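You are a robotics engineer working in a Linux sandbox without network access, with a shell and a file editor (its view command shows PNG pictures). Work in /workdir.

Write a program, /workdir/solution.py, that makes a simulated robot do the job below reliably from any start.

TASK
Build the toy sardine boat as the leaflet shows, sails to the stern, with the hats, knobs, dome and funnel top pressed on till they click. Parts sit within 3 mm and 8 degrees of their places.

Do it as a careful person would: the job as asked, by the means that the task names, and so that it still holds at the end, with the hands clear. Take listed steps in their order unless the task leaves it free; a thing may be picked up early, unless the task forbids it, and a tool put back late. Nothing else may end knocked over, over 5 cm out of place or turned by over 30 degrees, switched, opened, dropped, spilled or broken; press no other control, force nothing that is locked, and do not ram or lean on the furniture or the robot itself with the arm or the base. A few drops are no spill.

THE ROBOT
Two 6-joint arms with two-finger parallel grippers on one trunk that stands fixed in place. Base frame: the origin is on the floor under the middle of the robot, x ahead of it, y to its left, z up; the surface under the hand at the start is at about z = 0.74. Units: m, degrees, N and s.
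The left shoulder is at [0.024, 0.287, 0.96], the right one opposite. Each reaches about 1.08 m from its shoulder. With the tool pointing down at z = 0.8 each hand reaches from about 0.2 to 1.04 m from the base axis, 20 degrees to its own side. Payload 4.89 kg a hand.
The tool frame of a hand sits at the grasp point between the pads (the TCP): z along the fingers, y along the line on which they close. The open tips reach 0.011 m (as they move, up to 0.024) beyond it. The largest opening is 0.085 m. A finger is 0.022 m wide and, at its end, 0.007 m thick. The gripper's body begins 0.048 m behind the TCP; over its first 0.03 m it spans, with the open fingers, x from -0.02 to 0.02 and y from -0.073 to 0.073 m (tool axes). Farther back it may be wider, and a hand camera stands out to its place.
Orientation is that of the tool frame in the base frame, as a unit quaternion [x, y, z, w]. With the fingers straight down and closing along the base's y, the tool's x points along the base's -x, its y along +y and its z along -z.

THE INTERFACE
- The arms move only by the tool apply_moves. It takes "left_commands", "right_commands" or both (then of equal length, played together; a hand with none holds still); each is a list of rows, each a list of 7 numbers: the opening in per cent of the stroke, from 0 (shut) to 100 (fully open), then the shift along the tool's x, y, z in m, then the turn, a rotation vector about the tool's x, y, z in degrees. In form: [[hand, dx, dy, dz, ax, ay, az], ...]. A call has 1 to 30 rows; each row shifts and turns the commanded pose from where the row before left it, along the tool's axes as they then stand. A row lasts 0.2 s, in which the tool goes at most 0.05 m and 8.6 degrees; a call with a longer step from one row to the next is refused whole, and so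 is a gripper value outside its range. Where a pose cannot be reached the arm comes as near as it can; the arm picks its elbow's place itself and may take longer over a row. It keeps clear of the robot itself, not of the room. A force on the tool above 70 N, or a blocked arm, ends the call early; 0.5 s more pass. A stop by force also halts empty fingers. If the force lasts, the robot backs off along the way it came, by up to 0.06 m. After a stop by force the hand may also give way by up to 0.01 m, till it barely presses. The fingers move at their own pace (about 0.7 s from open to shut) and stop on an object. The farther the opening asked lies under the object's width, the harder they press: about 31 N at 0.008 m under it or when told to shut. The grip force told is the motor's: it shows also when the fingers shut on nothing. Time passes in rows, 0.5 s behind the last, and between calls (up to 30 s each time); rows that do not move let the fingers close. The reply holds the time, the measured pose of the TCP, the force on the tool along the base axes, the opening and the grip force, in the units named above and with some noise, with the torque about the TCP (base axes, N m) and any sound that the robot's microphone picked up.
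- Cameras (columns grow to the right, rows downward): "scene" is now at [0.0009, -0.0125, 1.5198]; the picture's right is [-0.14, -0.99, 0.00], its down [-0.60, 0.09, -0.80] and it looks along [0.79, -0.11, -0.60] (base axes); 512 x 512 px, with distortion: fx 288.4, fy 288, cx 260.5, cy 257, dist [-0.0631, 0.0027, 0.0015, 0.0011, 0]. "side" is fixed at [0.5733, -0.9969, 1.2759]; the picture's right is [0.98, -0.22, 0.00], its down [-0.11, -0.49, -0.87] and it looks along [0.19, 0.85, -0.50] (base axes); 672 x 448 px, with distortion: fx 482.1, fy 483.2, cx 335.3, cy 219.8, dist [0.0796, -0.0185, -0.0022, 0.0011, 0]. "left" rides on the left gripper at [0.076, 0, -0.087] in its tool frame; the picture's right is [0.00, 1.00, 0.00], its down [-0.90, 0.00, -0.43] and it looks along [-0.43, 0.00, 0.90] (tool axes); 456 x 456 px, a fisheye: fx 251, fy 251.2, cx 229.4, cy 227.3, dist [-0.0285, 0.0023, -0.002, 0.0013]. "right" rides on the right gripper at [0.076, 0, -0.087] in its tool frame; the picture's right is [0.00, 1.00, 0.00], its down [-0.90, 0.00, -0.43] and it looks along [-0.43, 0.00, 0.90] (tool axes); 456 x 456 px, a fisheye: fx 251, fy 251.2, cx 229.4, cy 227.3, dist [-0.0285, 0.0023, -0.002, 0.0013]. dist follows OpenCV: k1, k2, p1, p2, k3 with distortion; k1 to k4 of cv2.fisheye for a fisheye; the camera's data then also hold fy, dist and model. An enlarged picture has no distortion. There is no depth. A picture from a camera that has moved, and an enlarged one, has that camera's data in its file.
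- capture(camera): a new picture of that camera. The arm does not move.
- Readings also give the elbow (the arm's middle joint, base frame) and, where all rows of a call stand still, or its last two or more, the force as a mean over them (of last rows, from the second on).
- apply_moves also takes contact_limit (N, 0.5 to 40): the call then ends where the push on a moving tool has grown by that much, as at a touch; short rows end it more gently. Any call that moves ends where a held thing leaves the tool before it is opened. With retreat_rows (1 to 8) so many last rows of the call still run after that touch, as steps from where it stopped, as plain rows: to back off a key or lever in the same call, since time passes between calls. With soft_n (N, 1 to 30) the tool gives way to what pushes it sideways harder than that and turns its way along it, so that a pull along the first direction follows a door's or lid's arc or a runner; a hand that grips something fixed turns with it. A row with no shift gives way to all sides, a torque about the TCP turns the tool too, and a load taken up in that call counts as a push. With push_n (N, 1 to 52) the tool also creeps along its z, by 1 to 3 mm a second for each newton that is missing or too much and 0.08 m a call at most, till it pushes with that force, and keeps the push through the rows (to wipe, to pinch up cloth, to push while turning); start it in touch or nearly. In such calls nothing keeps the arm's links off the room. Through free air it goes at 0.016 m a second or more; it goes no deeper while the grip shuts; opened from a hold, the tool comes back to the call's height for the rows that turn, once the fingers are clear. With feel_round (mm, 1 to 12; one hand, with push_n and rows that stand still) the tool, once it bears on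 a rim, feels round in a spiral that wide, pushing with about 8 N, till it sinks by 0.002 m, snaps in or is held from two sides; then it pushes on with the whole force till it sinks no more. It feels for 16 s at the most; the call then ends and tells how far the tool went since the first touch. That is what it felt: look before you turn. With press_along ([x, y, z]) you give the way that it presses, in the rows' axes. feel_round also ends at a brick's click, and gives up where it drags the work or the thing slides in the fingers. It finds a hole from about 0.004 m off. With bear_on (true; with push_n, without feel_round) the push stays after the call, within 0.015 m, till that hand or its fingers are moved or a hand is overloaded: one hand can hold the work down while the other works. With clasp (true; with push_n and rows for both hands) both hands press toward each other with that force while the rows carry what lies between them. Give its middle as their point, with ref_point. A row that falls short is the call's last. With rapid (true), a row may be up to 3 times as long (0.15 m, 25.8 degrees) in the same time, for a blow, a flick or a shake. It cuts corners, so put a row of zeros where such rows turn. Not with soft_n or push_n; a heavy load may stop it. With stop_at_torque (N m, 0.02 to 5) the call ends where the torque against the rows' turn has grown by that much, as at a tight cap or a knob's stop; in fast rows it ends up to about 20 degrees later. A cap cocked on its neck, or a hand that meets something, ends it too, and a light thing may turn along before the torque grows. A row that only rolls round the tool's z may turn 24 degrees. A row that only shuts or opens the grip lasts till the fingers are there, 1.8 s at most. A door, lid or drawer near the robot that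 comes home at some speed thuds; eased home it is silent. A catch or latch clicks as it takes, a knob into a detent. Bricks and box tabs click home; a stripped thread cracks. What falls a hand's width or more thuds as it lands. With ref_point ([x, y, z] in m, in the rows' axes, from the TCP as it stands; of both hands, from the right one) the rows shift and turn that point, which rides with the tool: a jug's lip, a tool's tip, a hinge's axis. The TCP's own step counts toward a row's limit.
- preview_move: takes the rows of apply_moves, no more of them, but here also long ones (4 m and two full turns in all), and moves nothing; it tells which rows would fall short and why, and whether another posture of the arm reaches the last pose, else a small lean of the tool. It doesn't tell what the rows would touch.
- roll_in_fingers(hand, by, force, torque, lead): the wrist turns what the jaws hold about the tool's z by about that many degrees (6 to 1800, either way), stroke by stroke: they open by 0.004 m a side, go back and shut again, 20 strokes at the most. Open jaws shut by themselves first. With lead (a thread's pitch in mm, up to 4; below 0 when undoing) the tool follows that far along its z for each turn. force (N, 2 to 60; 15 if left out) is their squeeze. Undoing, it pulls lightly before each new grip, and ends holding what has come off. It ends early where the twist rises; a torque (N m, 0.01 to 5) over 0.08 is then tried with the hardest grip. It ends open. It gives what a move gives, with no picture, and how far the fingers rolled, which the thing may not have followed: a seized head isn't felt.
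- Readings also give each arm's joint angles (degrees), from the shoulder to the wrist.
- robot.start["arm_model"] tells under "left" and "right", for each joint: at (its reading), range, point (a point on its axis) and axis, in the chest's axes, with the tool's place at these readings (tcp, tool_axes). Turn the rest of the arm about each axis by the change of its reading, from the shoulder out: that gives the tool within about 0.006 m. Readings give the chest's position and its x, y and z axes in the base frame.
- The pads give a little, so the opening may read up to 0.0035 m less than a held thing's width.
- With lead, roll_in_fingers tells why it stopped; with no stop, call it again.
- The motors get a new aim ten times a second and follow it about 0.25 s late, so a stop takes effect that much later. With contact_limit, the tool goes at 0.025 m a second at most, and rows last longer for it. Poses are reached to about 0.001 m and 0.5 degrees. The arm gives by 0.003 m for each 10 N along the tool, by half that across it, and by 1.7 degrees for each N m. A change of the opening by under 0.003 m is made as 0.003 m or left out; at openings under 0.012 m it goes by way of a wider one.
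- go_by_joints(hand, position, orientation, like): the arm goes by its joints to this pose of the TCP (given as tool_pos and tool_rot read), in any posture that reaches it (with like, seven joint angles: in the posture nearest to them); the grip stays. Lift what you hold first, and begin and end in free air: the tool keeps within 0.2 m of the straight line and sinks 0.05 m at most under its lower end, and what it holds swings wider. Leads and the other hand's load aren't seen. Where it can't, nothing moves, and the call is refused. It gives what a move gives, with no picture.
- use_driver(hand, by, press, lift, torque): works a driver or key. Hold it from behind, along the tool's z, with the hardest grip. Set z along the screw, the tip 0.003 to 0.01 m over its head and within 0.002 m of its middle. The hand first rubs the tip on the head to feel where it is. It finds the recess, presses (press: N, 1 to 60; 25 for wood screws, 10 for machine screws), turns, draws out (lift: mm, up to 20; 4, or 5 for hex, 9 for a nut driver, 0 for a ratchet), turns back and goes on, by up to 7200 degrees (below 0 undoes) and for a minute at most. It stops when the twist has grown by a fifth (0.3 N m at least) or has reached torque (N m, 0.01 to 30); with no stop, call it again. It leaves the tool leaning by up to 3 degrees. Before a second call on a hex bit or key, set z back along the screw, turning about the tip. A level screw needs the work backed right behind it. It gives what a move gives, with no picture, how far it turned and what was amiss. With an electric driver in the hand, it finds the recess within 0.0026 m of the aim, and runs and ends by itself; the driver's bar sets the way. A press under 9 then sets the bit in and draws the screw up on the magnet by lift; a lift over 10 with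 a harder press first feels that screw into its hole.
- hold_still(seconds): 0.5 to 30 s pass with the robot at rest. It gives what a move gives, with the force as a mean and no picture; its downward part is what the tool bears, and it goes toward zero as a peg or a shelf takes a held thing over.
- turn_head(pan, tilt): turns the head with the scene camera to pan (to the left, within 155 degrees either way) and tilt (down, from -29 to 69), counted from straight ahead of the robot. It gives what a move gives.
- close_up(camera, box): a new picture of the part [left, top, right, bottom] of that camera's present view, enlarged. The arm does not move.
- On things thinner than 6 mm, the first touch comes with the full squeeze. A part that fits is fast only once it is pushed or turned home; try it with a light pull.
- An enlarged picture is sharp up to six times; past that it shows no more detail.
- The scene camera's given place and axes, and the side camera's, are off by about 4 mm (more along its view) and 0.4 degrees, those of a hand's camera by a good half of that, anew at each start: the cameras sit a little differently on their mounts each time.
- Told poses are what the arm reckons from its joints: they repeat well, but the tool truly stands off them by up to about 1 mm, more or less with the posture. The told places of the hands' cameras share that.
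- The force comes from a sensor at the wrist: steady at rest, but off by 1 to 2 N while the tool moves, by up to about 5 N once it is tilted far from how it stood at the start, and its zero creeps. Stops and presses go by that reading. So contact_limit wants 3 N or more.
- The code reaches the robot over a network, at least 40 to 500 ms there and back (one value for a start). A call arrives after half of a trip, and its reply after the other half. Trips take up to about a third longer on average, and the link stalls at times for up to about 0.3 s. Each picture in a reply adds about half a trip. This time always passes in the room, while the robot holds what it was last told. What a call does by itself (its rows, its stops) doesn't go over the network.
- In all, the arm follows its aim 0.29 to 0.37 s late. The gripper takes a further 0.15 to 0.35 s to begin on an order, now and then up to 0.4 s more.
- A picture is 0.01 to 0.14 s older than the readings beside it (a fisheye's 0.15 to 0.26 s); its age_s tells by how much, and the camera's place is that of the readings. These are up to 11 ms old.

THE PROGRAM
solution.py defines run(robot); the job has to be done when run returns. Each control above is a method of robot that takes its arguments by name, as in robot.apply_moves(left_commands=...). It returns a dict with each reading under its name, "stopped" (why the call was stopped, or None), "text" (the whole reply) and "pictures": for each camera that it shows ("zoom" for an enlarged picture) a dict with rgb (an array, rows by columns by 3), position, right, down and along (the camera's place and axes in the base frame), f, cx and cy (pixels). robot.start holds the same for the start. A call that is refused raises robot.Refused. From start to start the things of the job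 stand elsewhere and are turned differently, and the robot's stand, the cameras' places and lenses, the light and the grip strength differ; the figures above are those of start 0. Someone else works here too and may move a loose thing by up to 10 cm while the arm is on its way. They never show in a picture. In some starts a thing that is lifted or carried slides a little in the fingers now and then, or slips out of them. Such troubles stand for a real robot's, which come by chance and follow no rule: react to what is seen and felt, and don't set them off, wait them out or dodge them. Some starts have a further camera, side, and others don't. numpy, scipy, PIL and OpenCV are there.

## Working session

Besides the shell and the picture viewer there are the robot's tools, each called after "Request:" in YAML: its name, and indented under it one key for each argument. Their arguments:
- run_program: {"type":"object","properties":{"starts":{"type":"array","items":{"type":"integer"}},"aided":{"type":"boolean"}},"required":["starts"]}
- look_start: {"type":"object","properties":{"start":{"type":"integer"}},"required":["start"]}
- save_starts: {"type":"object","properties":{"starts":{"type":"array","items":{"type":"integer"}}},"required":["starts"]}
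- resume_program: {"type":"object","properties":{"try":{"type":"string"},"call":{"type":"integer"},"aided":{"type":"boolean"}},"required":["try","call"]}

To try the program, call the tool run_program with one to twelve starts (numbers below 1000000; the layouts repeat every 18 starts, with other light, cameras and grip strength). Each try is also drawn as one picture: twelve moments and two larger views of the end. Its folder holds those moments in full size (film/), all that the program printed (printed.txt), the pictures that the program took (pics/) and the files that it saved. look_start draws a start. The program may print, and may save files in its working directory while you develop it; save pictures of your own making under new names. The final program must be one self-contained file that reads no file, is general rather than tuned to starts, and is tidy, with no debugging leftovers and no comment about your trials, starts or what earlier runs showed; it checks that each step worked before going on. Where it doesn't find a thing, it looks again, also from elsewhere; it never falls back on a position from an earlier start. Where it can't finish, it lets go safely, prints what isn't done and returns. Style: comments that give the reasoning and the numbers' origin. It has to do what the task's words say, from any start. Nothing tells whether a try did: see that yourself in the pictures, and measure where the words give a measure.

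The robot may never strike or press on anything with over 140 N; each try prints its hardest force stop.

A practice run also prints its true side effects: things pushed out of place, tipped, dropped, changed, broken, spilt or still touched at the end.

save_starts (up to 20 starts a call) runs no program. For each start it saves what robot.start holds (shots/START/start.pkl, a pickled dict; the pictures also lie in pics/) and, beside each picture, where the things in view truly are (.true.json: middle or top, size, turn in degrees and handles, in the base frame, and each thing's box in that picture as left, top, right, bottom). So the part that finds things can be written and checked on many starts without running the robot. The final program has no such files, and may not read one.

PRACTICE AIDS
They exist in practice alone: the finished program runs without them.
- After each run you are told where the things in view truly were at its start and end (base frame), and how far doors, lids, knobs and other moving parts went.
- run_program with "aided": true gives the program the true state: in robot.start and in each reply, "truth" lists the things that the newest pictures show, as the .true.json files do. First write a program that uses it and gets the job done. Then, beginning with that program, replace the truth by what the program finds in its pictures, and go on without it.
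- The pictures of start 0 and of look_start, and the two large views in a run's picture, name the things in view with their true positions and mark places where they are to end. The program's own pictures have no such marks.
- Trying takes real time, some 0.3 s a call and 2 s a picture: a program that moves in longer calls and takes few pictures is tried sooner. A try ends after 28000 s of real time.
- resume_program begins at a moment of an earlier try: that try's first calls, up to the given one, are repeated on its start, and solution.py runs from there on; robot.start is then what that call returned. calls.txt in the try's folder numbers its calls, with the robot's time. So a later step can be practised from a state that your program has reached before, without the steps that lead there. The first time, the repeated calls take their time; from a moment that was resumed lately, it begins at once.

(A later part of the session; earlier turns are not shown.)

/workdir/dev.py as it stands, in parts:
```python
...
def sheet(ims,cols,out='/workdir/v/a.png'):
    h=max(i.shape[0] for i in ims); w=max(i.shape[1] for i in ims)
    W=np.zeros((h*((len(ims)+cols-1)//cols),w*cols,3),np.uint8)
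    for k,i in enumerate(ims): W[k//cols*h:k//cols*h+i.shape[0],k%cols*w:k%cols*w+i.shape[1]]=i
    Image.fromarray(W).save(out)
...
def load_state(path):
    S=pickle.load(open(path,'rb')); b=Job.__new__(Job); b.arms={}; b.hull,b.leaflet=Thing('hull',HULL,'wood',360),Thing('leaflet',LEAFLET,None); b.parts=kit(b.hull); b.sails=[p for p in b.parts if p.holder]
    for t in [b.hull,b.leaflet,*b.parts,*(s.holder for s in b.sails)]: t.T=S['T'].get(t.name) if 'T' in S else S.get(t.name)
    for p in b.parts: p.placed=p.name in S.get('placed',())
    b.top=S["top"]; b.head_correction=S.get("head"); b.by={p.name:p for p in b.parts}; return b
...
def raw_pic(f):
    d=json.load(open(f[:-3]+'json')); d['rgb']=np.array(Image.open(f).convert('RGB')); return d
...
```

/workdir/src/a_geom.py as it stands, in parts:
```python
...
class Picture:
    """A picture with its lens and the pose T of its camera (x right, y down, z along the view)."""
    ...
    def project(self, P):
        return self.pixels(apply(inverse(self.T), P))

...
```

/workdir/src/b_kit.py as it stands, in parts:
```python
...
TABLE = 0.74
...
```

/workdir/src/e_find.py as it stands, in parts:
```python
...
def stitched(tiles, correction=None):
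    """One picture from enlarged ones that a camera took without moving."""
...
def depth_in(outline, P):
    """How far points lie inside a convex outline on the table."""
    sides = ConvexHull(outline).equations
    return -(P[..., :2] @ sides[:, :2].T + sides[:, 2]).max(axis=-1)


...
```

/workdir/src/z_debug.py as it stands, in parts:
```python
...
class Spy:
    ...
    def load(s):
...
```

```bash
cd /workdir && cat src/c_reach.py src/d_fit.py
```

```text
# ---------------------------------------------------------------------------
# Reach and room
# ---------------------------------------------------------------------------

# Link lengths and the left arm's base, from robot.start["arm_model"]; the right arm is its mirror image.
UPPER_ARM, FOREARM, SIDE_STEP, WRIST, HAND = 0.425, 0.392, 0.134, 0.100, 0.242
ARM_BASE = np.array([0.06, 0.42, 0.96])
MIRROR = {'left': np.array([1.0, 1.0, 1.0]), 'right': np.array([1.0, -1.0, 1.0])}
# The joints' ranges, narrowed: a stretched elbow or a flat wrist is singular, and the arm stalls there.
JOINT_LOW, JOINT_HIGH = np.array([-120, -60, 18, -55, 20, -168]), np.array([120, 100, 155, 260, 160, 168])
STROKE = 85.0  # mm
MOUNT = pose((0.0758, 0, -0.0869), turn('y', -25.48) @ turn('z', 90))  # the hand camera's told place on the tool
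# The lower half of a ball with the links' radius of 40 mm, as points about 15 mm apart.
BOWL = 40 * MM * np.array([turn('z', 360 * k / count) @ turn('y', dip) @ (1, 0, 0)
                           for dip, count in ((0, 16), (25, 14), (48, 11), (70, 6), (90, 1)) for k in range(count)])


def aim(p, heading, pitch=0.0):
    """The tool at p, leaning by `pitch` from straight down toward `heading`, its jaws closing level."""
    return pose(p, turn('z', heading) @ turn('y', -pitch) @ np.diag([-1.0, 1.0, -1.0]))


def joints(side, T, leeway=0):
    """The six joint angles for a tool pose (elbow up, wrist down), or None if it is out of reach."""
    x, z = T[:3, 0] * MIRROR[side], T[:3, 2] * MIRROR[side]
    wrist = T[:3, 3] * MIRROR[side] - HAND * z - ARM_BASE
    swing = np.arctan2(wrist[1], wrist[0]) + np.arcsin(SIDE_STEP / max(np.hypot(*wrist[:2]), SIDE_STEP))
    out, across = np.array([np.cos(swing), np.sin(swing), 0]), np.array([-np.sin(swing), np.cos(swing), 0])
    link = unit(np.cross(z, across))
    far, high = (wrist - WRIST * link) @ out, wrist[2] - WRIST * link[2]
    cosine = (far ** 2 + high ** 2 - UPPER_ARM ** 2 - FOREARM ** 2) / (2 * UPPER_ARM * FOREARM)
    elbow = np.arccos(np.clip(cosine, -1, 1))
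    shoulder = np.arctan2(far, high) - np.arctan2(FOREARM * np.sin(elbow), UPPER_ARM + FOREARM * np.cos(elbow))
    q = np.degrees([-swing, shoulder, elbow, shoulder + elbow + np.arctan2(link[2], link @ out),
                    np.pi / 2 + np.arcsin(z @ across), np.arctan2(np.cross(link, x) @ z, -link @ x)])
    return q if np.all((q > JOINT_LOW - leeway) & (q < JOINT_HIGH + leeway)) else None


def posture(side, q):
    """The tool pose for these joint angles, and points on the underside of the forearm and the wrist."""
    swing, shoulder, elbow, tip, lean, roll = np.radians(q) * (-1, 1, 1, 1, 1, 1)
    out, across = np.array([np.cos(swing), np.sin(swing), 0]), np.array([-np.sin(swing), np.cos(swing), 0])
    joint = ARM_BASE + UPPER_ARM * (np.sin(shoulder) * out + np.cos(shoulder) * UP)
    end = joint + FOREARM * (np.sin(shoulder + elbow) * out + np.cos(shoulder + elbow) * UP)
    link = np.cos(tip - shoulder - elbow) * out + np.sin(tip - shoulder - elbow) * UP
    inner = end - SIDE_STEP * across
    wrist = inner + WRIST * link
    z = np.sin(lean) * np.cross(across, link) - np.cos(lean) * across
    x = np.sin(roll) * np.cross(z, link) - np.cos(roll) * link
    x, z = x * MIRROR[side], z * MIRROR[side]
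    # The housings stand out past the joints by up to 20 mm more than the links' radius.
    axis = np.vstack([np.linspace(joint, end, 20)[5:], np.linspace(end + 0.02 * across, inner, 9),
                      np.linspace(inner - 0.015 * link, wrist + 0.01 * link, 8)])
    T = pose(wrist * MIRROR[side] + HAND * z, np.column_stack([x, np.cross(z, x), z]))
    return T, (axis[:, None] * MIRROR[side] + BOWL).reshape(-1, 3)


def tip_reach(opening):
    """How far the fingertips reach beyond the TCP (mm): they swing on 57.5 mm links, and reach 11 mm when open."""
    return np.sqrt(57.5 ** 2 - (opening / 2 - 5.6) ** 2) - 33


def skin(corners, spacing):
    """Points over the faces of a six-sided solid, given its corners as a 2 x 2 x 2 array in mm."""
    P = np.array(corners, float).reshape(2, 2, 2, 3)
    for axis in range(3):
        a, b = np.take(P, 0, axis), np.take(P, 1, axis)
        P = np.linspace(a, b, int(norm(b - a).max() / spacing) + 2, axis=axis)
    inner = np.zeros(P.shape[:3], bool)
    inner[1:-1, 1:-1, 1:-1] = True
    return P[~inner] * MM


def finger_solids(opening):
    """The corners of the pads, their backs and the links of both fingers (mm, tool frame)."""
    tip, y = tip_reach(opening), opening / 2
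    # Each: half its width along x, and its (y, z) outline, as the other hand's camera shows them.
    pieces = [(11, [(y, tip), (y + 6.6, tip), (y, tip - 37.5), (y + 6.6, tip - 37.5)]),
              (8, [(y + 6.6, tip - 5.5), (y + 13.5, tip - 5.5), (y + 6.6, tip - 42), (y + 13.5, tip - 42)]),
              (14, [(y + 1, tip - 38), (y + 17, tip - 38), (y + 1, tip - 50), (y + 32, tip - 44)]),
              (19.5, [(y + 1, tip - 50), (y + 14, tip - 44), (6, -84), (20, -84)]),
              (14, [(y + 18, tip - 50), (y + 33, tip - 44), (40, -96), (68, -68 - 0.27 * opening)])]
    return [[(i * half, side * y, z) for i in (-1, 1) for y, z in outline]
            for half, outline in pieces for side in (-1, 1)]


PALM = [(x, y * (1 if z > -60 else 2), z) for x in (-15, 15) for y in (-22, 22) for z in (-48, -82)]


@functools.cache
def hand_points(opening):
    """The hand's surface as two point sets: the fingertips and the rest."""
    solids = finger_solids(opening)
    blocks = [((-19, 19), (-44, 44), (-100, -82)), ((-54, -30), (-16, 16), (-120, -82)),
              ((66, 100), (-14, 14), (-115, -82)), ((38, 66), (-6, 6), (-125, -103))]
    angle = np.linspace(0, 2 * np.pi, 36, endpoint=False)
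    barrel = [(39 * np.cos(a), 39 * np.sin(a), z) for a in angle for z in range(-100, -300, -7)]
    rest = [skin(corners, 6) for corners in solids[4:] + [PALM] + [list(itertools.product(*b)) for b in blocks]]
    return np.vstack([skin(corners, 3) for corners in solids[:4]]), np.vstack(rest + [np.array(barrel) * MM])


def terraces(P):
    """Cut the convex solid with these corners into level slices 3 mm thick; each takes in what overhangs it."""
    for low in np.arange(P[:, 2].min(), P[:, 2].max(), 3 * MM):
        above, below = P[P[:, 2] >= low, None], P[P[:, 2] < low]
        cuts = above + (below - above) * (above[..., 2:] - low) / (above[..., 2:] - below[:, 2:])
        yield np.minimum(np.vstack([above[:, 0], cuts.reshape(-1, 3)]), (np.inf, np.inf, low + 3 * MM))


class Relief:
    """The height of everything on the table over a 1 mm grid, widened by several margins.

    What clears it at one pose also clears it all the way straight up from there.
    """

    CORNER, CELLS = np.array([0.3, -1.0]), (1100, 2000)
    MARGINS = (1, 2, 4, 8, 16)  # mm

    def __init__(self, things):
        solids = [P for thing in things for corners, _, _ in thing.shape.solids
                  for P in (terraces(apply(thing.T, corners)) if tilt_of(thing.T) > 8 else [apply(thing.T, corners)])]
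        self.outlines = [(cv2.convexHull(np.round((P[:, 1::-1] - self.CORNER[::-1]) / MM * 16).astype(np.int32)),
                          P[:, 2].max()) for P in sorted(solids, key=lambda P: P[:, 2].max())]
        self.maps = {}

    def heights(self, P, margin=1):
        if margin not in self.maps:
            self.maps[margin] = heights = np.full(self.CELLS, TABLE, np.float32)
            for outline, top in self.outlines:
                cv2.fillConvexPoly(heights, outline, top, shift=4)
                cv2.polylines(heights, [outline], True, top, 2 * margin - 1, shift=4)
        cell = np.clip(np.round((P[..., :2] - self.CORNER) / MM).astype(int), 0, np.array(self.CELLS) - 1)
        return self.maps[margin][cell[..., 0], cell[..., 1]]

    def clears(self, P, margin, headroom=None):
        return bool(np.all(P[..., 2] >= self.heights(P, margin) + (margin if headroom is None else headroom) * MM))

    def room(self, side, T, opening, leeway=0):
        """The widest margin (mm) that the arm keeps at this pose; 0 if it touches or cannot reach.

        The fingertips, whose place is known best, need half of it sideways and 1 mm below.
        """
        q = joints(side, T, leeway)
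        if q is None:
            return 0
        arm, (tips, rest) = posture(side, q)[1], (apply(T, P) for P in hand_points(round(opening)))
        kept = 0
        for narrow, margin in zip(self.MARGINS, self.MARGINS[1:]):
            if not (self.clears(arm, max(margin, 8)) and self.clears(tips, narrow, 1) and self.clears(rest, margin)):
                break
            kept = margin
        return kept


def grip_pose(heading, pitch, width, low, offset=0.0, behind=None):
    """The tool's pose in a part's frame, with the pads' lowest corner `low` mm above the part's underside.

    That corner lies `behind` the part's axis; unless given, the nearer to it the more the tool leans, so
    that the axis enters the pads within about 2 mm above the corner. `offset` moves the pads along the heading.
    """
    side = 1 if pitch >= 0 else -1
    T = aim((0, 0, 0), heading, pitch)
    behind = 11 * (1 - abs(pitch) / 45) if behind is None else behind
    corner = turn('z', heading) @ (offset - side * behind, 0, low)
    return shifted(T, (corner - T[:3, :3] @ (side * 11, 0, tip_reach(width))) * MM)


# ---------------------------------------------------------------------------
# Fitting a shape to a picture's edges
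# ---------------------------------------------------------------------------

def colours(picture):
    """The picture in Lab, with the colour channels weighted up: shadows change them less than lightness."""
    if picture.lab is None:
        picture.lab = cv2.cvtColor(picture.rgb.astype(np.float32) / 255, cv2.COLOR_RGB2Lab) * np.float32([1, 1.3, 1.3])
    return picture.lab


def unhidden(picture, thing, P):
    """Which of the points lie in the picture, and behind nothing that is known to stand in the way."""
    local = apply(inverse(picture.T), P)
    seen = (local[:, 2] > 0.02) & picture.inside(picture.pixels(local), 3)
    P = P + 1.5 * MM * unit(picture.T[:3, 3] - P)  # so that what a thing stands on does not hide its foot
    for other, T in picture.screens:
        if other is not thing and seen.any():
            back = inverse(T)
            seen[seen] = ~other.shape.hides(apply(back, P[seen]), apply(back, picture.T[:3, 3]), 0.7 * MM)
    return seen


def edges_seen(picture, thing, T):
    """The thing's edge samples in view: their points in its own frame, their pixels and their normals."""
    index, _ = thing.shape.shown(apply(inverse(T), picture.T[:3, 3]))
    E = thing.shape.edges[index]
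    E = E[unhidden(picture, thing, apply(T, E[:, :3]))]
    uv = picture.project(apply(T, E[:, :3]))
    along = unit(picture.project(apply(T, E[:, :3] + 0.1 * MM * E[:, 3:6])) - uv)
    return E[:, :3], uv, along[:, ::-1] * (-1, 1)


def nearest_edges(smooth, uv, normals, reach):
    """How far along each normal the likeliest edge lies (px), and how clear it is (0 to 1)."""
    s = np.arange(-int(2 * reach) - 3, int(2 * reach) + 4) / 2
    line = uv[:, None] + s[:, None] * normals[:, None]
    sideways = (normals[:, ::-1] * (1, -1))[:, None]
    profile = sum(sample(smooth, line + k * sideways) for k in (-1.5, 0, 1.5)) / 3
    step, s = norm(profile[:, 2:] - profile[:, :-2]), s[2:-2]
    before, here, after = step[:, :-2], step[:, 1:-1], step[:, 2:]
    merit = np.where((here >= before) & (here > after), np.sqrt(here) * np.exp(-0.5 * (s / (0.6 * reach)) ** 2), 0)
    best = np.arange(len(uv)), merit.argmax(axis=1)
    a, b, c = before[best], here[best], after[best]
    offset = s[best[1]] + np.clip(0.25 * (a - c) / np.minimum(a - 2 * b + c, -1e-6), -0.25, 0.25)
    return offset, np.clip((b - 0.7) / 2.5, 0, 1) * (merit[best] > 0)  # grain makes steps of about 0.7


def refine(pictures, thing, start, spread, axes=np.eye(3), about=None, reach=1.5 * MM, begin=None):
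    """The pose near `start` that lays the thing's edges on the pictures', and the share of them found there.

    `spread` is the doubt about `start`: mm along and degrees round `axes` (or a set for each), about `about`.
    The edges are first sought within `reach` of where the pose `begin` (else `start`) puts them.
    """
    about = start[:3, 3] if about is None else about
    basis = linalg.block_diag(*np.broadcast_to(axes, (2, 3, 3))) * np.r_[np.array(spread[:3]) * MM, np.radians(spread[3:])]

    def moved(d):
        return nudged(start, basis @ d, about)

    d = np.zeros(6)
    if begin is not None:
        change = gap(start, begin)
        change[:3] = apply(begin @ inverse(start), about) - about
        d = np.linalg.solve(basis, change)
    smooth = [cv2.GaussianBlur(colours(picture), (0, 0), 0.9) for picture in pictures]
    for share in (1, 0.7, 0.45, 0.3, 0.2, 0):
        T, terms = moved(d), []
        for picture, image in zip(pictures, smooth):
            P, uv, normals = edges_seen(picture, thing, T)
            if len(P) < 12:
                continue
            scale = picture.scale(apply(T, P.mean(axis=0)))
            width = max(2.0, share * reach * scale)
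            offset, clarity = nearest_edges(image, uv, normals, width)
            slope = np.column_stack([np.sum((picture.project(apply(moved(d + e), P)) - uv) * normals, axis=1)
                                     for e in 1e-3 * np.eye(6)]) / 1e-3
            # Neighbouring samples err alike, so a picture counts as 40 samples, each good to 0.1 mm or 0.4 px.
            weight = min(1, 40 / len(P)) / max(0.1 * MM * scale, 0.4, width / 5) ** 2
            terms.append((normals, slope, offset, clarity, np.full(len(P), weight), np.full(len(P), width / 3.5),
                          np.full(len(P), max(1.0, 0.25 * MM * scale))))
        if not terms:
            return start, 0.0
        normals, slope, offset, clarity, weight, soft, near = (np.concatenate(column) for column in zip(*terms))
        step = np.zeros(6)
        for _ in range(6):
            w = weight * clarity / (1 + ((offset - slope @ step) / soft) ** 2)
            step = np.linalg.solve(slope.T @ (slope * w[:, None]) + np.eye(6), slope.T @ (w * offset) - d)
        d = d + step
        found = np.sqrt(clarity) * (np.abs(offset - slope @ step) < near)
    # A thing that is shifted along its long edges still matches those, so its worst direction counts too.
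    matched, sought = (normals.T @ (normals * w[:, None]) for w in (found, np.ones(len(found))))
    return moved(d), (found.mean() + linalg.eigvalsh(matched, sought + 0.01 * np.eye(2))[0]) / 2


def edge_directions(picture, blur):
    """Per pixel, the direction of the edge as (cos, sin) of twice its angle; near 0 where there is none."""
    if blur not in picture.directions:
        image = cv2.GaussianBlur(colours(picture), (0, 0), blur)
        gx, gy = (cv2.Sobel(image, -1, *order, scale=blur / 8) for order in ((1, 0), (0, 1)))
        xx, yy, xy = (np.sum(a * b, axis=2) for a, b in ((gx, gx), (gy, gy), (gx, gy)))
        level_ = xx + yy + 0.5 * cv2.GaussianBlur(xx + yy, (0, 0), 2 * blur) + 0.5
        picture.directions[blur] = np.dstack([xx - yy, 2 * xy]) / level_[..., None]
    return picture.directions[blur]


def doubled(normals):
    nx, ny = normals.T
    return np.column_stack([nx * nx - ny * ny, 2 * nx * ny])


def search(picture, thing, poses, reach, step, axes=np.eye(3)[:2], count=3):
    """Slide each pose over a grid along two axes; give the few placings whose edges agree best with the picture."""
    n = int(reach / step)
    grid = np.stack(np.meshgrid(*[np.arange(-n, n + 1) * step] * 2), axis=-1).reshape(-1, 2) @ axes
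    blur = float(np.clip(np.round(0.8 * step * picture.scale(poses[0][:3, 3])), 1, 8))
    field, found = edge_directions(picture, blur), []
    for T in poses:
        P, _, normals = edges_seen(picture, thing, T)
        if len(P) < 12:
            continue
        chosen = np.linspace(0, len(P) - 1, min(len(P), 120)).astype(int)
        uv = picture.project(apply(T, P[chosen]) + grid[:, None])
        agreement = np.sum(sample(field, uv) * doubled(normals[chosen]), axis=2)
        score = np.mean(agreement * picture.inside(uv), axis=1).reshape(2 * n + 1, -1)
        for i in np.flatnonzero(score == ndimage.maximum_filter(score, 5)):
            found.append((score.flat[i], shifted(T, grid[i])))
    return [T for _, T in sorted(found, key=lambda item: -item[0])[:count]]


def best_fit(fits):
    return max(fits, key=lambda fit: fit[1], default=(None, 0.0))


def locate(pictures, thing, spread, reach, turns=(0,)):
    """Like refine, from the best of several beginnings within `reach` of the thing's supposed pose."""
    def best(begins, near):
        return best_fit(refine(pictures, thing, thing.T, spread, reach=near, begin=begin) for begin in begins)

    # The widest picture, which comes last, shows roughly where it is. Edges 1.5 mm apart can
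    # be taken for each other in that one, so the closest picture is then searched round that.
    poses = [nudged(thing.T, np.r_[0, 0, 0, 0, 0, np.radians(yaw)]) for yaw in turns]
    T, support = best([thing.T] + search(pictures[-1], thing, poses, reach, reach / 10), 1.5 * MM)
    if len(pictures) > 1:
        T, support = best([T] + search(pictures[0], thing, [T], 2.5 * MM, 0.25 * MM), 0.7 * MM)
    return T, support


def orientations(part, step=12):
    """Rotations some `step` degrees apart, for every way in which a part can lie."""
    # The part's axis runs over a sphere, of 41253 square degrees, in a sunflower's spiral.
    tilts = np.degrees(np.arccos(np.linspace(1, -1, 41253 // step ** 2)))
    return [turn('z', 137.5 * i) @ turn('y', tilt) @ turn('z', spin) for i, tilt in enumerate(tilts)
            for spin in range(0, part.period or 1, step) if tilt <= 90 or not part.reversible]


def tumble(pictures, part, reach, step, count):
    """Try a part in every orientation within `reach` of its supposed place; give the poses that agree best."""
    middle = part.shape.middle()
    centre, n, half = apply(part.T, middle), int(reach / step), int(0.65 * part.shape.size() / step)
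    shifts = np.stack(np.meshgrid(*[np.arange(-n, n + 1) * step] * 3), axis=-1).reshape(-1, 3)
    shifts = shifts[norm(shifts) <= reach]

    def matcher(picture):
        """Gives the agreement for all shifts at once, since a shift does little more than slide the part's image."""
        cell, origin, bare = step * picture.scale(centre), picture.project(centre), copy.copy(picture)
        bare.screens = []

        def cells(uv, limit):
            return tuple(np.clip(np.round((uv - origin) / cell).astype(int) + limit, 0, 2 * limit).T[::-1])

        def match(T):
            _, uv, normals = edges_seen(bare, part, T)
            template = np.zeros((2 * half + 1, 2 * half + 1, 2), np.float32)
            np.add.at(template, cells(uv, half), doubled(normals) / max(len(uv), 1))
            return cv2.matchTemplate(field, template, cv2.TM_CCORR)[slides]

        grid = origin + np.stack(np.meshgrid(*[np.arange(-half - n, half + n + 1) * cell] * 2), axis=-1)
        field = sample(edge_directions(picture, float(max(1, round(0.8 * cell)))), grid)
        field, slides = np.float32(field * picture.inside(grid)[..., None]), cells(picture.project(centre + shifts), n)
        return match

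    matchers, corners, found = [matcher(picture) for picture in pictures], part.shape.corners(), []
    for R in orientations(part):
        T = pose(centre - R @ middle, R)
        score = sum(match(T) for match in matchers) * (apply(T, corners)[:, 2].min() + shifts[:, 2] > TABLE - 2 * step)
        found.append((score.max(), shifted(T, shifts[score.argmax()])))
    return [T for _, T in heapq.nlargest(count, found, key=lambda item: item[0])]


def how_it_lies(pictures, part, reach, others):
    """The pose, in any orientation, that pictures from several sides show a part in; and the support in each.

    It is not sought in the table, nor where one of the other parts is known to be.
    """
    middle, step = part.shape.middle(), max(1.2 * MM, part.shape.size() / 35)

    def fitted(T, lean=12):
        for share, near in ((1, 2.5 * step), (0.35, step)):
            spread = share * np.array([8, 8, 8, lean, lean, 12])
            T, _ = refine(pictures, part, T, spread, about=apply(T, middle), reach=near)
        # The arm's errors differ from view to view, so each view is judged with a little play.
        supports = np.array([refine([picture], part, T, [0.7] * 6)[1] for picture in pictures])
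        counts = [len(edges_seen(picture, part, T)[0]) for picture in pictures]
        taken = any(norm(apply(T, middle) - apply(other.T, other.shape.middle())) < 7 * MM for other in others)
        sunk = apply(T, part.shape.corners())[:, 2].min() < TABLE - 5 * MM
        # Edges that show count for a pose and missing ones against it: that tells a top from an underside.
        return (-np.inf, T, 0 * supports) if taken or sunk else ((supports - 0.45) @ counts, T, supports)

    def turned(T, R):
        return pose(apply(T, middle) - R @ middle, R)

    def best(fits):
        return max(fits, key=lambda fit: fit[0])

    found = best(fitted(T) for T in [part.T] + tumble(pictures, part, reach, step, 40 if part.holder else 24))
    flipped = turned(found[1], found[1][:3, :3] @ turn('x', 180))
    if not part.reversible:
        found = best([found, fitted(flipped)])
    elif tilt_of(flipped) < 90:
        found = fitted(flipped)
    # If it fits about as well standing, it stands.
    evidence, *standing = fitted(turned(found[1], upright(found[1])[:3, :3]), lean=0.01)
    return standing if evidence > found[0] - 0.1 * abs(found[0]) else found[1:]
```

```bash
cd /workdir && cat src/z_debug.py x4.py x5.py; cat dev.py | head -120
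```

```text
# ======== development only ========
import pickle, time, traceback
from PIL import Image
np.set_printoptions(precision=1, suppress=True, linewidth=200)
D6 = np.array([1e3, 1e3, 1e3, 57.296, 57.296, 57.296])
DBG = dict(calls=0, n=0, log=[], depth=0, last=None)
def say(*a):
    DBG['log'].append(' '.join(str(x) for x in a))
def flush():
    open('log.txt', 'w').write('\n'.join(DBG['log']) + '\n')
def draw(pictures, thing, T, tag):
    ims = []
    for pic in pictures:
        im = pic.rgb.copy()
        for p in edges_seen(pic, thing, T)[1]:
            cv2.circle(im, tuple(np.round(p * 16).astype(int)), 10, (255, 0, 255), -1, cv2.LINE_AA, 4)
        ims.append(im)
    h = max(i.shape[0] for i in ims)
    DBG['n'] += 1
    Image.fromarray(np.hstack([np.pad(i, ((0, h - len(i)), (0, 0), (0, 0))) for i in ims])).save(f"f{DBG['n']:03d}.jpg", quality=88)
    pickle.dump(dict(pics=[dict(rgb=cv2.imencode('.png', p.rgb)[1], f=p.f, centre=p.centre, T=p.T, told=p.told, screens=[(t.name, S) for t, S in p.screens]) for p in pictures], name=thing.name, T=T, prior=thing.T), open(f"f{DBG['n']:03d}.pkl", 'wb'))
    return f"f{DBG['n']:03d}"
def wrap_fit(name):
    inner = globals()[name]
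    def outer(pictures, thing, *a, **k):
        DBG['depth'] += 1
        try: T, s = inner(pictures, thing, *a, **k)
        finally: DBG['depth'] -= 1
        if not DBG['depth']:
            say(f'   {name} {thing.name} s={s:.2f} d=', gap(thing.T, T) * D6, draw(pictures, thing, T, name))
        return T, s
    globals()[name] = outer
def quiet(owner, name):
    inner = getattr(owner, name) if owner else globals()[name]
    def outer(*a, **k):
        DBG['depth'] += 1
        try: return inner(*a, **k)
        finally: DBG['depth'] -= 1
    setattr(owner, name, outer) if owner else globals().__setitem__(name, outer)
wrap_fit('refine'); wrap_fit('locate')
quiet(Scan, 'candidates'); quiet(Bench, 'find_leaflet'); quiet(Bench, 'find_sails'); quiet(None, 'mount_error')
def after(owner, name, f, before=None):
    inner = getattr(owner, name)
    def outer(self, *a, **k):
        if before: before(self, *a, **k)
        r = inner(self, *a, **k)
        if f: f(self, r, *a, **k)
        return r
    setattr(owner, name, outer)
after(Arm, 'find_mount', lambda s, r: say('calib', s.side, round(r[1], 2), gap(np.eye(4), r[0]) * D6))
def _found(s, r, picture, scores):
    im = picture.rgb.copy()
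    for t in s.things():
        for p in edges_seen(picture, t, t.T)[1]:
            cv2.circle(im, tuple(np.round(p * 16).astype(int)), 8, (255, 0, 255), -1, cv2.LINE_AA, 4)
    DBG['n'] += 1
    Image.fromarray(im).save(f"f{DBG['n']:03d}.jpg")
    say('found', f"f{DBG['n']:03d}", *[f"{p.name}:{scores.get(p, 0):.2f}" for p in s.loose() if scores.get(p, 0) < 0.65])
after(Bench, 'find_parts', _found)
after(Bench, 'survey', lambda s, r: say('survey', *[f'{t.name}={t.T[0,3]*1e3:.0f},{t.T[1,3]*1e3:.0f},{yaw_of(t.T):.0f}' for t in s.things()]))
def _pick(s, part, t):
    say(f' pick {part.name} {t.side} {np.array(t.grip[1:6], float)} tw {t.twist} pitch {-np.degrees(np.arcsin(t.pick[2,0])):.0f} at', part.T[:3, 3] * 1e3, 'call', DBG['calls'])
after(Hands, 'pick', lambda s, r, part, t: say(f'   load {(DBG["zero"] - s.arms[t.side].force[2]):.2f}'), _pick)
after(Arm, 'follow', None, lambda s, path, **k: DBG.update(zero=s.force[2]) if k else None)
def _state(s, part):
    flush()
    keep = s.robot
    s.robot = None
    state = dict(T={t.name: t.T for t in s.things()}, placed=[p.name for p in s.aboard()], holders=[p.holder.name for p in s.sails], head=s.head_correction, top=s.top,
                 arms={k: (a.bias, a.correction, a.aimed, a.jaws) for k, a in s.arms.items()})
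    s.robot = keep
    pickle.dump(state, open(f"state{DBG['calls']}.pkl", 'wb'))
    say(f"== {part.name} call {DBG['calls']} t={time.time() - DBG['t0']:.0f}")
after(Job, 'advance', None, _state)
_init = Setback.__init__
def _setback(s, *a):
    _init(s, *a); say('SETBACK', *a, 'call', DBG['calls']); flush()
Setback.__init__ = _setback
def _follow(s, r, path, **k):
    if k or r or DBG.get('press') or not s.jaws and len(path) == 2:
        say(f'     {s.side[0]} n={len(path)} {list(k.values()) or ""} {'stop' if r else ''} z={s.T[2,3]*1e3:.1f} short', (s.T[:3, 3] - path[-1][:3, 3]) * 1e3, 'F', s.force, f'open {s.opening:.1f}', *DBG['extra'])
after(Arm, 'follow', _follow)
after(Arm, 'press', lambda s, r, *a: DBG.update(press=0), lambda s, *a: DBG.update(press=1))
after(Hands, 'put', None, lambda s, arm, place: say(' put on', place.host.name, 'call', DBG['calls']))
class Spy:
    def __init__(s, robot): s._r = robot
    def __getattr__(s, n):
        v = getattr(s._r, n)
        if not callable(v) or n == 'Refused': return v
        def call(**k):
            DBG['calls'] += 1
            r = v(**k)
            for t in r.get('truth') or (): DBG.setdefault('truth', {})[t['name']] = t
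            DBG['extra'] = [l[:100] for l in r['text'].split('\n') if l.split(':')[0] not in r and 'truth' not in l[:12] and 'joints allow' not in l and l.strip() and 'stopped in row' not in l]
            DBG['extra'] += [f'{k}={r[k]}' for k in r if 'sound' in k or 'hear' in k]
            if DBG['extra'] and n == 'apply_moves' and 'contact_limit' not in k and not DBG.get('press'): say('     !', DBG['extra'])
            if r.get('stopped') and 'force on the tool changed' not in r['stopped']: say('     STOP', r['stopped'], 'call', DBG['calls'], 'open', r['left_opening'], r['right_opening'], r['left_tool_pos'], r['right_tool_pos'])
            return r
        return call
def _resume(spy):
    import base64
    S = pickle.loads(base64.b64decode(STATE))
    spy.start = spy.hold_still(seconds=0.5)
    def load(s):
        by = {p.holder.name: p.holder for p in s.sails}
        for p, n in zip(s.sails, S.get('holders', by)): p.holder = by[n]
        for t in [s.hull, s.leaflet, *s.parts, *by.values()]: t.T = S['T'].get(t.name)
        for p in s.parts: p.placed = p.name in S['placed']
        s.head_correction, s.top = S['head'], S['top']
        for k, a in s.arms.items():
            a.bias, a.correction, a.aimed, a.jaws = S['arms'][k]; a.read(spy.start)
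        def once(): del s.survey
        def once2(): del s.fetch_early
        s.fetch_early = once2
        for p in s.parts: p.astray = p.name in ASTRAY
        if ASTRAY:
            for a in s.arms.values(): a.aimed = a.T; a.jaws = a.opening
        else: s.survey = once
    Bench.calibrate = load
STATE = None; ASTRAY = ()
def attempt(step, *a):
    try: step(*a)
    except Setback as e: print(f'Setback: {e}.'); return False
    except Exception as e: say('ERROR', traceback.format_exc()); print('ERROR', repr(e)); flush(); return False
    return True
quiet(Bench, 'whereabouts')
_lies = how_it_lies
def how_it_lies(pictures, part, *a):
    DBG['depth'] += 1
    try: T, sup = _lies(pictures, part, *a)
    finally: DBG['depth'] -= 1
    say('   examine', part.name, 'guess', apply(part.T, part.shape.middle()) * 1e3, 'is', apply(T, part.shape.middle()) * 1e3, 'axis', np.round(T[:3, 2] * 100), f'tilt {tilt_of(T):.0f} s=', np.round(sup * 100), draw(pictures, part, T, ''))
    return T, sup
_run = run
def run(robot):
    DBG['t0'] = time.time()
    try:
        spy = Spy(robot)
        if STATE: _resume(spy)
        _run(spy)
    except Exception as e:
        say(traceback.format_exc()); print('EXC', repr(e))
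    say('end', DBG['calls'], round(time.time() - DBG['t0']))
    flush()
after(Hands, 'press_on_top', lambda s, r, arm, part, *a: say(f' top {part.name} sunk {r*1e3:.1f} click {arm.clicked} pitch {-np.degrees(np.arcsin(arm.T[2,0])):.0f}', a[1:]))
# drop test
DROP = dict(rng=None, done=set(), P=0.5)
_pick0 = Hands.pick
def _pick1(s, part, t):
    if DROP['rng'] is None: DROP['rng'] = np.random.default_rng(int(abs(s.arms['left'].correction[0, 3]) * 1e9) % 100000)
    _pick0(s, part, t)
    if part.name not in DROP['done']:
        DROP['done'].add(part.name); DROP['armed'] = DROP['rng'].random() < DROP['P'] or bool(part.holder)
Hands.pick = _pick1
_travel0, _go0 = Arm.travel, Arm.go
def _travel1(s, corners):
    if s.part and DROP.pop('armed', 0): DROP['now'] = True
    _travel0(s, corners)
def _go1(s, path):
    if DROP.pop('now', 0):
        k = int(DROP['rng'].integers(1, max(2, len(path) - 1)))
        s.follow(path[:k])
        part, s.part = s.part, None
        s.jaws = min(STROKE, s.opening + 14); s.follow(path[k:k + 3] or [s.aimed]); s.follow([s.aimed]); s.jaws = 0; s.follow([s.aimed] * 4); s.part = part
        say('DROP', part.name, 'at', s.T[:3, 3] * 1e3, f'{k}/{len(path)}')
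        raise Setback(f'test drop of {part.name}')
    _go0(s, path)
Arm.travel, Arm.go = _travel1, _go1
# give up early; pick the state by the clock
SKIP = set()
Bench.loose = lambda s: [p for p in s.parts if not p.placed and p.name not in SKIP]
TN = {'cabin': 'boat cabin', 'wheelhouse': 'boat wheelhouse', 'roof': 'wheelhouse roof', 'funnel': 'boat funnel', 'red lamp': 'red boat lamp', 'green lamp': 'green boat lamp', 'lifebuoy': 'boat lifebuoy', 'skipper': 'toy skipper', 'deckhand': 'toy deckhand', 'aft sardine block': 'sardine block', 'fore sardine block': 'sardine block'}
GOES = 6
def _build(s):
    goes, in_order, nogrip = collections.Counter(), False, collections.Counter()
    while s.loose():
        part = s.loose()[0]
        goes[part] += 1
        if goes[part] > GOES or sum(f'no grip takes the {part.name}' in l for l in DBG['log']) > 1:
            say('GIVEUP', part.name); print('GIVEUP', part.name)
            part.astray = False
            SKIP.update(p.name for p in s.loose() if p is part or p.place.host is part or (part in s.parts[:4] and p.place.host is s.hull and -0.08 < p.place.seat[0, 3] < -0.04))
            continue
        in_order = (in_order or attempt(s.take_stock))
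        part = s.loose()[0]
        t = DBG.get('truth', {}).get(TN.get(part.name, part.name))
        if part.astray and t: say('   truth', t['centre'], 'yaw', t['yaw'], 'tilt', t['tilt'])
        in_order = in_order and attempt(s.advance, part)
Job.build = _build
def attempt(step, *a):
    try: step(*a)
    except Setback as e: return False
    except Exception as e: say('ERROR', traceback.format_exc()); print('ERROR', repr(e)); flush(); return False
    return True
STATES = {}
_run5 = run
def run(robot):
    global STATE, ASTRAY
    if STATES:
        STATE, ASTRAY, skip = STATES[min(STATES, key=lambda c: abs(c - robot.start['clock']))]; SKIP.update(skip)
    _run5(robot)
import glob as _g
for _f in sorted(_g.glob('/workdir/src/[a-y]_*.py')): exec(compile(open(_f).read(),_f,'exec'))
from PIL import Image
import pickle, json, time, sys
np.set_printoptions(precision=2,suppress=True,linewidth=170)
def sheet(ims,cols,out='/workdir/v/a.png'):
    h=max(i.shape[0] for i in ims); w=max(i.shape[1] for i in ims)
    W=np.zeros((h*((len(ims)+cols-1)//cols),w*cols,3),np.uint8)
    for k,i in enumerate(ims): W[k//cols*h:k//cols*h+i.shape[0],k%cols*w:k%cols*w+i.shape[1]]=i
    Image.fromarray(W).save(out)
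NAMES={'boat cabin':'cabin','boat wheelhouse':'wheelhouse','wheelhouse roof':'roof','boat funnel':'funnel','red boat lamp':'red lamp','green boat lamp':'green lamp','boat lifebuoy':'lifebuoy','toy skipper':'skipper','toy deckhand':'deckhand'}
def truth(s):
    th={}
    for f in _g.glob(f'/workdir/shots/{s%18}/pics/*.true.json'):
        for t in json.load(open(f))['things']: th[(t['name'],tuple(t['centre']))]=t
    hull=Thing('hull',HULL,'wood',360); parts=kit(hull); by={p.name:p for p in parts}; blocks=['aft sardine block','fore sardine block']
    for t in th.values():
        n=NAMES.get(t['name'],t['name']); T=level(*t['centre'][:2],TABLE,t['yaw'])
        if n=='boat hull': hull.T=shifted(T,(0,0,.042)); continue
        if n=='sardine block': n=blocks.pop(0)
        p=by[n]
        if p.holder: p.holder.T=T@pose((0.0243 if 'miz' in n else .0502,0,0)); T=shifted(p.holder.T,(0,0,PLATE))
        p.T=T
    return hull,parts
def overlay(pic,items,k=1):
    im=cv2.resize(pic.rgb,None,fx=k,fy=k,interpolation=cv2.INTER_CUBIC)
    for j,(thing,T) in enumerate(items):
        P,uv,n=edges_seen(pic,thing,T)
        for p in uv: cv2.circle(im,tuple(np.round(((p+0.5)*k-0.5)*16).astype(int)),12,((255,0,255),(0,255,255),(0,255,0))[j%3],-1,cv2.LINE_AA,4)
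    return im
D6=np.array([1e3,1e3,1e3,57.296,57.296,57.296])
def load_state(path):
    S=pickle.load(open(path,'rb')); b=Job.__new__(Job); b.arms={}; b.hull,b.leaflet=Thing('hull',HULL,'wood',360),Thing('leaflet',LEAFLET,None); b.parts=kit(b.hull); b.sails=[p for p in b.parts if p.holder]
    for t in [b.hull,b.leaflet,*b.parts,*(s.holder for s in b.sails)]: t.T=S['T'].get(t.name) if 'T' in S else S.get(t.name)
    for p in b.parts: p.placed=p.name in S.get('placed',())
    b.top=S["top"]; b.head_correction=S.get("head"); b.by={p.name:p for p in b.parts}; return b
def load_fit(run,n):
    D=pickle.load(open(_g.glob(f'/workdir/runs/{run}*')[0]+f'/f{n:03d}.pkl','rb')); pics=[]
    for d in D['pics']:
        p=Picture.__new__(Picture); p.rgb=cv2.imdecode(d['rgb'],1); p.size=np.array(p.rgb.shape[1::-1]); p.f,p.centre,p.T,p.told=d['f'],d['centre'],d['T'],d['told']; p.lens=p.k=p.lab=None; p.directions={}; p.screens=[]; p.named=d['screens']; pics.append(p)
    return pics,D
def world():
    hull=Thing('hull',HULL,'wood',360); parts=kit(hull)
    by={t.name:t for t in [hull,Thing('leaflet',LEAFLET,None),*parts,*(p.holder for p in parts if p.holder)]}
    return by
def load_full(run,n,opening=85):
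    pics,D=load_fit(run,n); by=world()
    for p in pics:
        p.screens=[(fingers(opening) if nm=='fingers' else by[nm],T) for nm,T in p.named if nm=='fingers' or nm in by]
        for t,T in p.screens: t.T=T
    part=by[D['name']]; part.T=D['prior']
    return pics,part,by,D
import re
def cases(run):
    """(name, state call, fit number, tilt, support) for each examine of a run"""
    out=[]
    for l in open(_g.glob(f'/workdir/runs/{run}*')[0]+'/log.txt'):
        if m:=re.match(r'== (.*) call (\d+)',l): name,call=m[1],int(m[2])
        if 'examine' in l: out.append((name,call,int(l.split()[-1][1:]),int(re.search(r'tilt (\d+)',l)[1]),sorted(map(float,re.search(r's= \[([^]]*)\]',l)[1].split()))[-2]))
    return out
def load_case(run,n):
    name,call=next(c[:2] for c in cases(run) if c[2]==n)
    b=load_state(_g.glob(f'/workdir/runs/{run}*')[0]+f'/state{call}.pkl'); p=b.by[name]; p.T=load_fit(run,n)[1]['T']
    drops=np.array([TABLE]+[f.z for f in b.floors()])-p.corners()[:,2].min()
    if np.abs(drops).min()<2.5*MM: p.T=raised(p.T,drops[np.abs(drops).argmin()])
    return b,p

def raw_pic(f):
    d=json.load(open(f[:-3]+'json')); d['rgb']=np.array(Image.open(f).convert('RGB')); return d
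def surveys(run):
    """[(name, state call, [picture files per view], examined fit or None, drop position, truth)] for each survey followed by an examine"""
    R=_g.glob(f'/workdir/runs/{run}*')[0]; F=sorted(_g.glob(R+'/pics/*.png'),key=lambda f:int(f.split('/')[-1].split('_')[0]))
    heads=[i for i,f in enumerate(F) if f.endswith('_scene.png') and not f.endswith('/000_scene.png')]
    out=[];k=-1;views=0;drop=None;tr=None;fresh=False
    for l in open(R+'/log.txt'):
        if l.startswith('found'): views+=1
        if l.startswith('survey'):
            k+=1; Z=[f for f in F[heads[k]+1:] if 'zoom' in f]; V=[Z[:4]]+[[z] for z in Z[4:3+views]]; views=0; fresh=True
        if m:=re.match(r'DROP .* at \[(.*)\]',l): drop=np.array(m[1].split(),float)/1e3; tr=None
        if m:=re.match(r'   truth \[(.*)\]',l): tr=np.array(m[1].split(','),float)
        if m:=re.match(r'== (.*) call (\d+)',l): name,call=m[1],int(m[2])
        if 'examine' in l:
            s=sorted(map(float,re.search(r's= \[([^]]*)\]',l)[1].split()))[-2]
            at=np.array(re.search(r' is \[([^]]*)\]',l)[1].split(),float)/1e3
            if fresh: out.append(dict(name=name,call=call,views=V,at=at if s>72 else tr,drop=drop,R=R,fit=int(l.split()[-1][1:])))
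            fresh=False
        if l.startswith(' pick'): fresh=False
    return out
def load_views(c):
    b=load_state(c['R']+f"/state{c['call']}.pkl"); P=[stitched([raw_pic(f) for f in c['views'][0]],b.head_correction)]
    for (f,) in c['views'][1:]:
        p=Picture(raw_pic(f)); p.screens=[(fingers(85),p.told@inverse(MOUNT))]; P.append(p)
    return b,P
```

```bash
cd /workdir && cat > t18.py <<'E'
from dev import *
import glob
for R in sorted(glob.glob('runs/028_*'))+sorted(glob.glob('runs/023_*')):
    f=sorted(glob.glob(R+'/state*.pkl'),key=lambda f:int(f.split('state')[-1][:-4]))[0]
    S=pickle.load(open(f,'rb')); top=S['top']; H=S['T']['hull']
    xs=[t[0,3] for n,t in S['T'].items() if n not in('leaflet',)]
    ys=[t[1,3] for n,t in S['T'].items() if n not in('leaflet',)]
    def xmin(y):
        X=np.arange(0.4,1.0,0.002); d=depth_in(top,np.column_stack([X,X*0+y])); return X[d>0].min() if (d>0).any() else np.nan
    print(R[5:], 'hull %.2f %.2f'%tuple(H[:2,3]),'top x %.3f..%.3f y %.2f..%.2f'%(top[:,0].min(),top[:,0].max(),top[:,1].min(),top[:,1].max()),'edge',[round(float(xmin(H[1,3]+y)),3) for y in (-.4,0,.4)],'parts x %.3f..%.3f y %.2f..%.2f'%(min(xs),max(xs),min(ys),max(ys)))
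E
python3 t18.py; grep -nE "^==|SETBACK|DROP|GIVEUP| pick| put|examine|truth" runs/028_start226/log.txt | cut -c1-170 | sed -n 1,70p
```

```text
028_start224 hull 0.90 0.12 top x 0.632..1.176 y -0.53..0.79 edge [0.632, 0.634, 0.634] parts x 0.659..0.928 y -0.37..0.56
028_start225 hull 0.91 0.07 top x 0.632..1.176 y -0.63..0.69 edge [0.634, 0.634, 0.634] parts x 0.638..1.002 y -0.35..0.51
028_start226 hull 0.94 -0.00 top x 0.522..1.176 y -0.66..0.64 edge [0.59, 0.522, 0.522] parts x 0.636..1.006 y -0.39..0.38
028_start227 hull 0.92 0.14 top x 0.632..1.176 y -0.53..0.79 edge [0.634, 0.634, 0.634] parts x 0.635..0.986 y -0.39..0.53
028_start228 hull 0.98 -0.01 top x 0.682..1.176 y -0.68..0.64 edge [0.682, 0.684, 0.684] parts x 0.699..1.009 y -0.43..0.45
028_start229 hull 0.87 0.07 top x 0.632..1.176 y -0.58..0.73 edge [0.632, 0.632, 0.634] parts x 0.653..0.958 y -0.38..0.60
023_start200 hull 0.91 0.23 top x 0.632..1.176 y -0.43..0.89 edge [0.634, 0.634, 0.632] parts x 0.654..1.033 y -0.25..0.70
023_start205 hull 0.95 0.14 top x 0.632..1.176 y -0.53..0.79 edge [0.636, 0.634, 0.634] parts x 0.699..0.972 y -0.41..0.62
023_start207 hull 0.91 0.07 top x 0.632..1.176 y -0.63..0.69 edge [0.634, 0.634, 0.634] parts x 0.638..1.002 y -0.35..0.51
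023_start209 hull 0.92 0.14 top x 0.632..1.176 y -0.53..0.79 edge [0.634, 0.632, 0.632] parts x 0.634..0.984 y -0.39..0.53
023_start212 hull 0.88 -0.05 top x 0.634..1.176 y -0.67..0.64 edge [0.634, 0.634, 0.634] parts x 0.690..0.982 y -0.52..0.44
023_start213 hull 0.90 0.03 top x 0.634..1.176 y -0.53..0.75 edge [0.634, 0.634, 0.634] parts x 0.640..0.970 y -0.35..0.59
023_start214 hull 0.88 0.05 top x 0.632..1.176 y -0.63..0.69 edge [0.634, 0.634, 0.634] parts x 0.664..0.917 y -0.45..0.58
023_start215 hull 0.85 0.05 top x 0.624..1.176 y -0.63..0.69 edge [0.634, 0.628, 0.63] parts x 0.657..1.023 y -0.32..0.59
023_start216 hull 0.86 -0.11 top x 0.634..1.176 y -0.73..0.59 edge [0.634, 0.634, 0.634] parts x 0.655..1.023 y -0.57..0.43
023_start217 hull 0.93 -0.09 top x 0.634..1.176 y -0.73..0.58 edge [0.636, 0.636, 0.634] parts x 0.647..1.044 y -0.56..0.42
11:== cabin call 41 t=225
12: pick cabin left [ 0. 54.  8.  0.  0.] tw 0 pitch 15 at [1006.3  362.7  740. ] call 41
17: put on table call 47
18:DROP cabin at [810.  168.  939.2] 8/25
19:SETBACK test drop of cabin call 51
26:   truth [0.889, 0.401, 0.752] yaw 73.0 tilt 0
27:== cabin call 66 t=593
28:   examine cabin guess [888.5 400.7 752. ] is [889.4 401.3 751.2] axis [ -0.  -0. 100.] tilt 0 s= [93. 89. 87.] f014
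29: pick cabin left [90. 72.  8.  0.  0.] tw 0 pitch 25 at [889.4 401.3 740. ] call 72
34: put on hull call 78
36:SETBACK the cabin has slipped call 79
45:   truth [0.935, 0.318, 0.752] yaw 73.0 tilt 0
46:== cabin call 100 t=955
47:   examine cabin guess [ 807.  -125.3  786.4] is [787.  -99.9 805.5] axis [ 46. -23.  85.] tilt 31 s= [14. 22. 20.] f023
48:SETBACK the cabin is not where it was seen call 107
57:   truth [0.935, 0.318, 0.752] yaw 73.0 tilt 0
58:== cabin call 128 t=1398
59:   examine cabin guess [915.  318.  776.2] is [935.2 318.5 751.4] axis [ -0.  -0. 100.] tilt 0 s= [100.  87.  68.] f031
60: pick cabin left [90. 72.  8.  0.  0.] tw 0 pitch 25 at [935.2 318.5 740. ] call 135
65: put on hull call 141
70:== wheelhouse call 150 t=1485
71: pick wheelhouse left [90. 64.  6.  0.  0.] tw 0 pitch 25 at [751.4 -25.7 740. ] call 150
76: put on hull call 156
81:== roof call 166 t=1521
82: pick roof left [90.  76.   1.5  0.   0. ] tw 0 pitch 15 at [773.1 377.9 740. ] call 166
87: put on hull call 172
97:== funnel call 183 t=1567
98: pick funnel left [ 0. 24. 10.  0.  0.] tw 0 pitch 15 at [717.4 275.3 740. ] call 183
103: put on hull call 189
105:DROP funnel at [940.5  77.8 926.7] 13/17
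106:SETBACK test drop of funnel call 193
111:   truth [0.799, 0.225, 0.751] yaw 6.0 tilt 90
112:== funnel call 203 t=1644
113:   examine funnel guess [785.5 220.9 764.3] is [799.9 226.1 750.9] axis [-12.  99.   0.] tilt 90 s= [96. 90. 95.] f053
114: pick funnel left [ 0.  23.9 22.4  0.   0. ] tw 0 pitch 37 at [801.4 213.1 751.9] call 212
119: put on table call 219
123:== funnel call 226 t=1734
124: pick funnel left [ 0. 24. 10.  0.  0.] tw 0 pitch 15 at [560.  40. 740.] call 226
126:SETBACK the funnel is not where it was seen call 228
135:   truth [0.972, -0.456, 0.011] yaw 7.0 tilt 90
136:== funnel call 249 t=1823
137:   examine funnel guess [1120.4  645.   754.6] is [1103.4  625.3  748.4] axis [  -5. -100.    5.] tilt 87 s= [13. 16. 37.] f064
138:SETBACK the funnel is not where it was seen call 255
147:   truth [0.972, -0.456, 0.011] yaw 7.0 tilt 90
148:== funnel call 276 t=1929
149:   examine funnel guess [709.7 646.4 755.9] is [703.7 629.6 793. ] axis [ -0.   0. 100.] tilt 0 s= [ 0. 33. 22.] f072
150:SETBACK the funnel is not where it was seen call 282
159:   truth [0.972, -0.456, 0.011] yaw 7.0 tilt 90
160:== funnel call 303 t=2049
161:   examine funnel guess [586.  349.  752.1] is [582.  353.5 760.7] axis [100.  -3.   2.] tilt 89 s= [32. 22. 45.] f080
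162:SETBACK the funnel is not where it was seen call 309
163:GIVEUP funnel
172:== aft sardine block call 330 t=2158
173: pick aft sardine block right [ 0.  50.   9.5  0.   0. ] tw 0 pitch -45 at [ 694.9 -145.5  740. ] call 330
178: put on hull call 337
179:DROP aft sardine block at [ 754.6 -136.5  813.4] 1/14
180:SETBACK test drop of aft sardine block call 341
189:   truth [0.821, -0.127, 0.749] yaw 125.0 tilt 0
190:== aft sardine block call 362 t=2277
191:   examine aft sardine block guess [ 696.4 -146.8  749.5] is [ 697.9 -146.3  748.8] axis [  0.  -0. 100.] tilt 0 s= [97. 95. 85.] f096
192: pick aft sardine block right [ 0.  50.   9.5  0.   0. ] tw 0 pitch -45 at [ 697.9 -146.3  740. ] call 368
197: put on hull call 376
202:== fore sardine block call 385 t=2389
203: pick fore sardine block right [ 0.  50.   9.5  0.   0. ] tw 0 pitch -35 at [ 820.4 -127.6  740. ] call 385
208: put on hull call 392
210:DROP fore sardine block at [ 817.7 -122.8  903.9] 2/49
211:SETBACK test drop of fore sardine block call 396
216:   truth [0.823, -0.129, 0.749] yaw 140.0 tilt 0
217:== fore sardine block call 406 t=2487
218:   examine fore sardine block guess [ 821.7 -129.6  749.6] is [ 822.1 -129.7  749.5] axis [ -0.  -0. 100.] tilt 0 s= [98. 89. 87.] f105
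```

```bash
cd /workdir && cat > t19.py <<'E'
from dev import *
import glob
def head(R):
    F=sorted(glob.glob(R+'/pics/*.png'),key=lambda f:int(f.split('/')[-1].split('_')[0]))
    heads=[i for i,f in enumerate(F) if f.endswith('_scene.png') and not f.endswith('/000_scene.png')]
    f=sorted(glob.glob(R+'/state*.pkl'),key=lambda f:int(f.split('state')[-1][:-4]))[0]
    b=load_state(f); Z=[f for f in F[heads[0]+1:] if 'zoom' in f]
    return b,stitched([raw_pic(f) for f in Z[:4]],b.head_correction),Picture(raw_pic(F[heads[0]]),b.head_correction)
if __name__=='__main__':
    ims=[]
    for R in ['runs/028_start226','runs/028_start228','runs/023_start215']:
        b,p,w=head(R); im=p.rgb.copy()
        cv2.polylines(im,[p.project(np.c_[b.top,np.full(len(b.top),TABLE)]).astype(np.int32)],True,(255,0,255),2)
        ims.append(cv2.resize(im,None,fx=1100/im.shape[1],fy=1100/im.shape[1],interpolation=cv2.INTER_AREA))
    sheet(ims,1)
E
python3 t19.py
```

```text
(no output)
```

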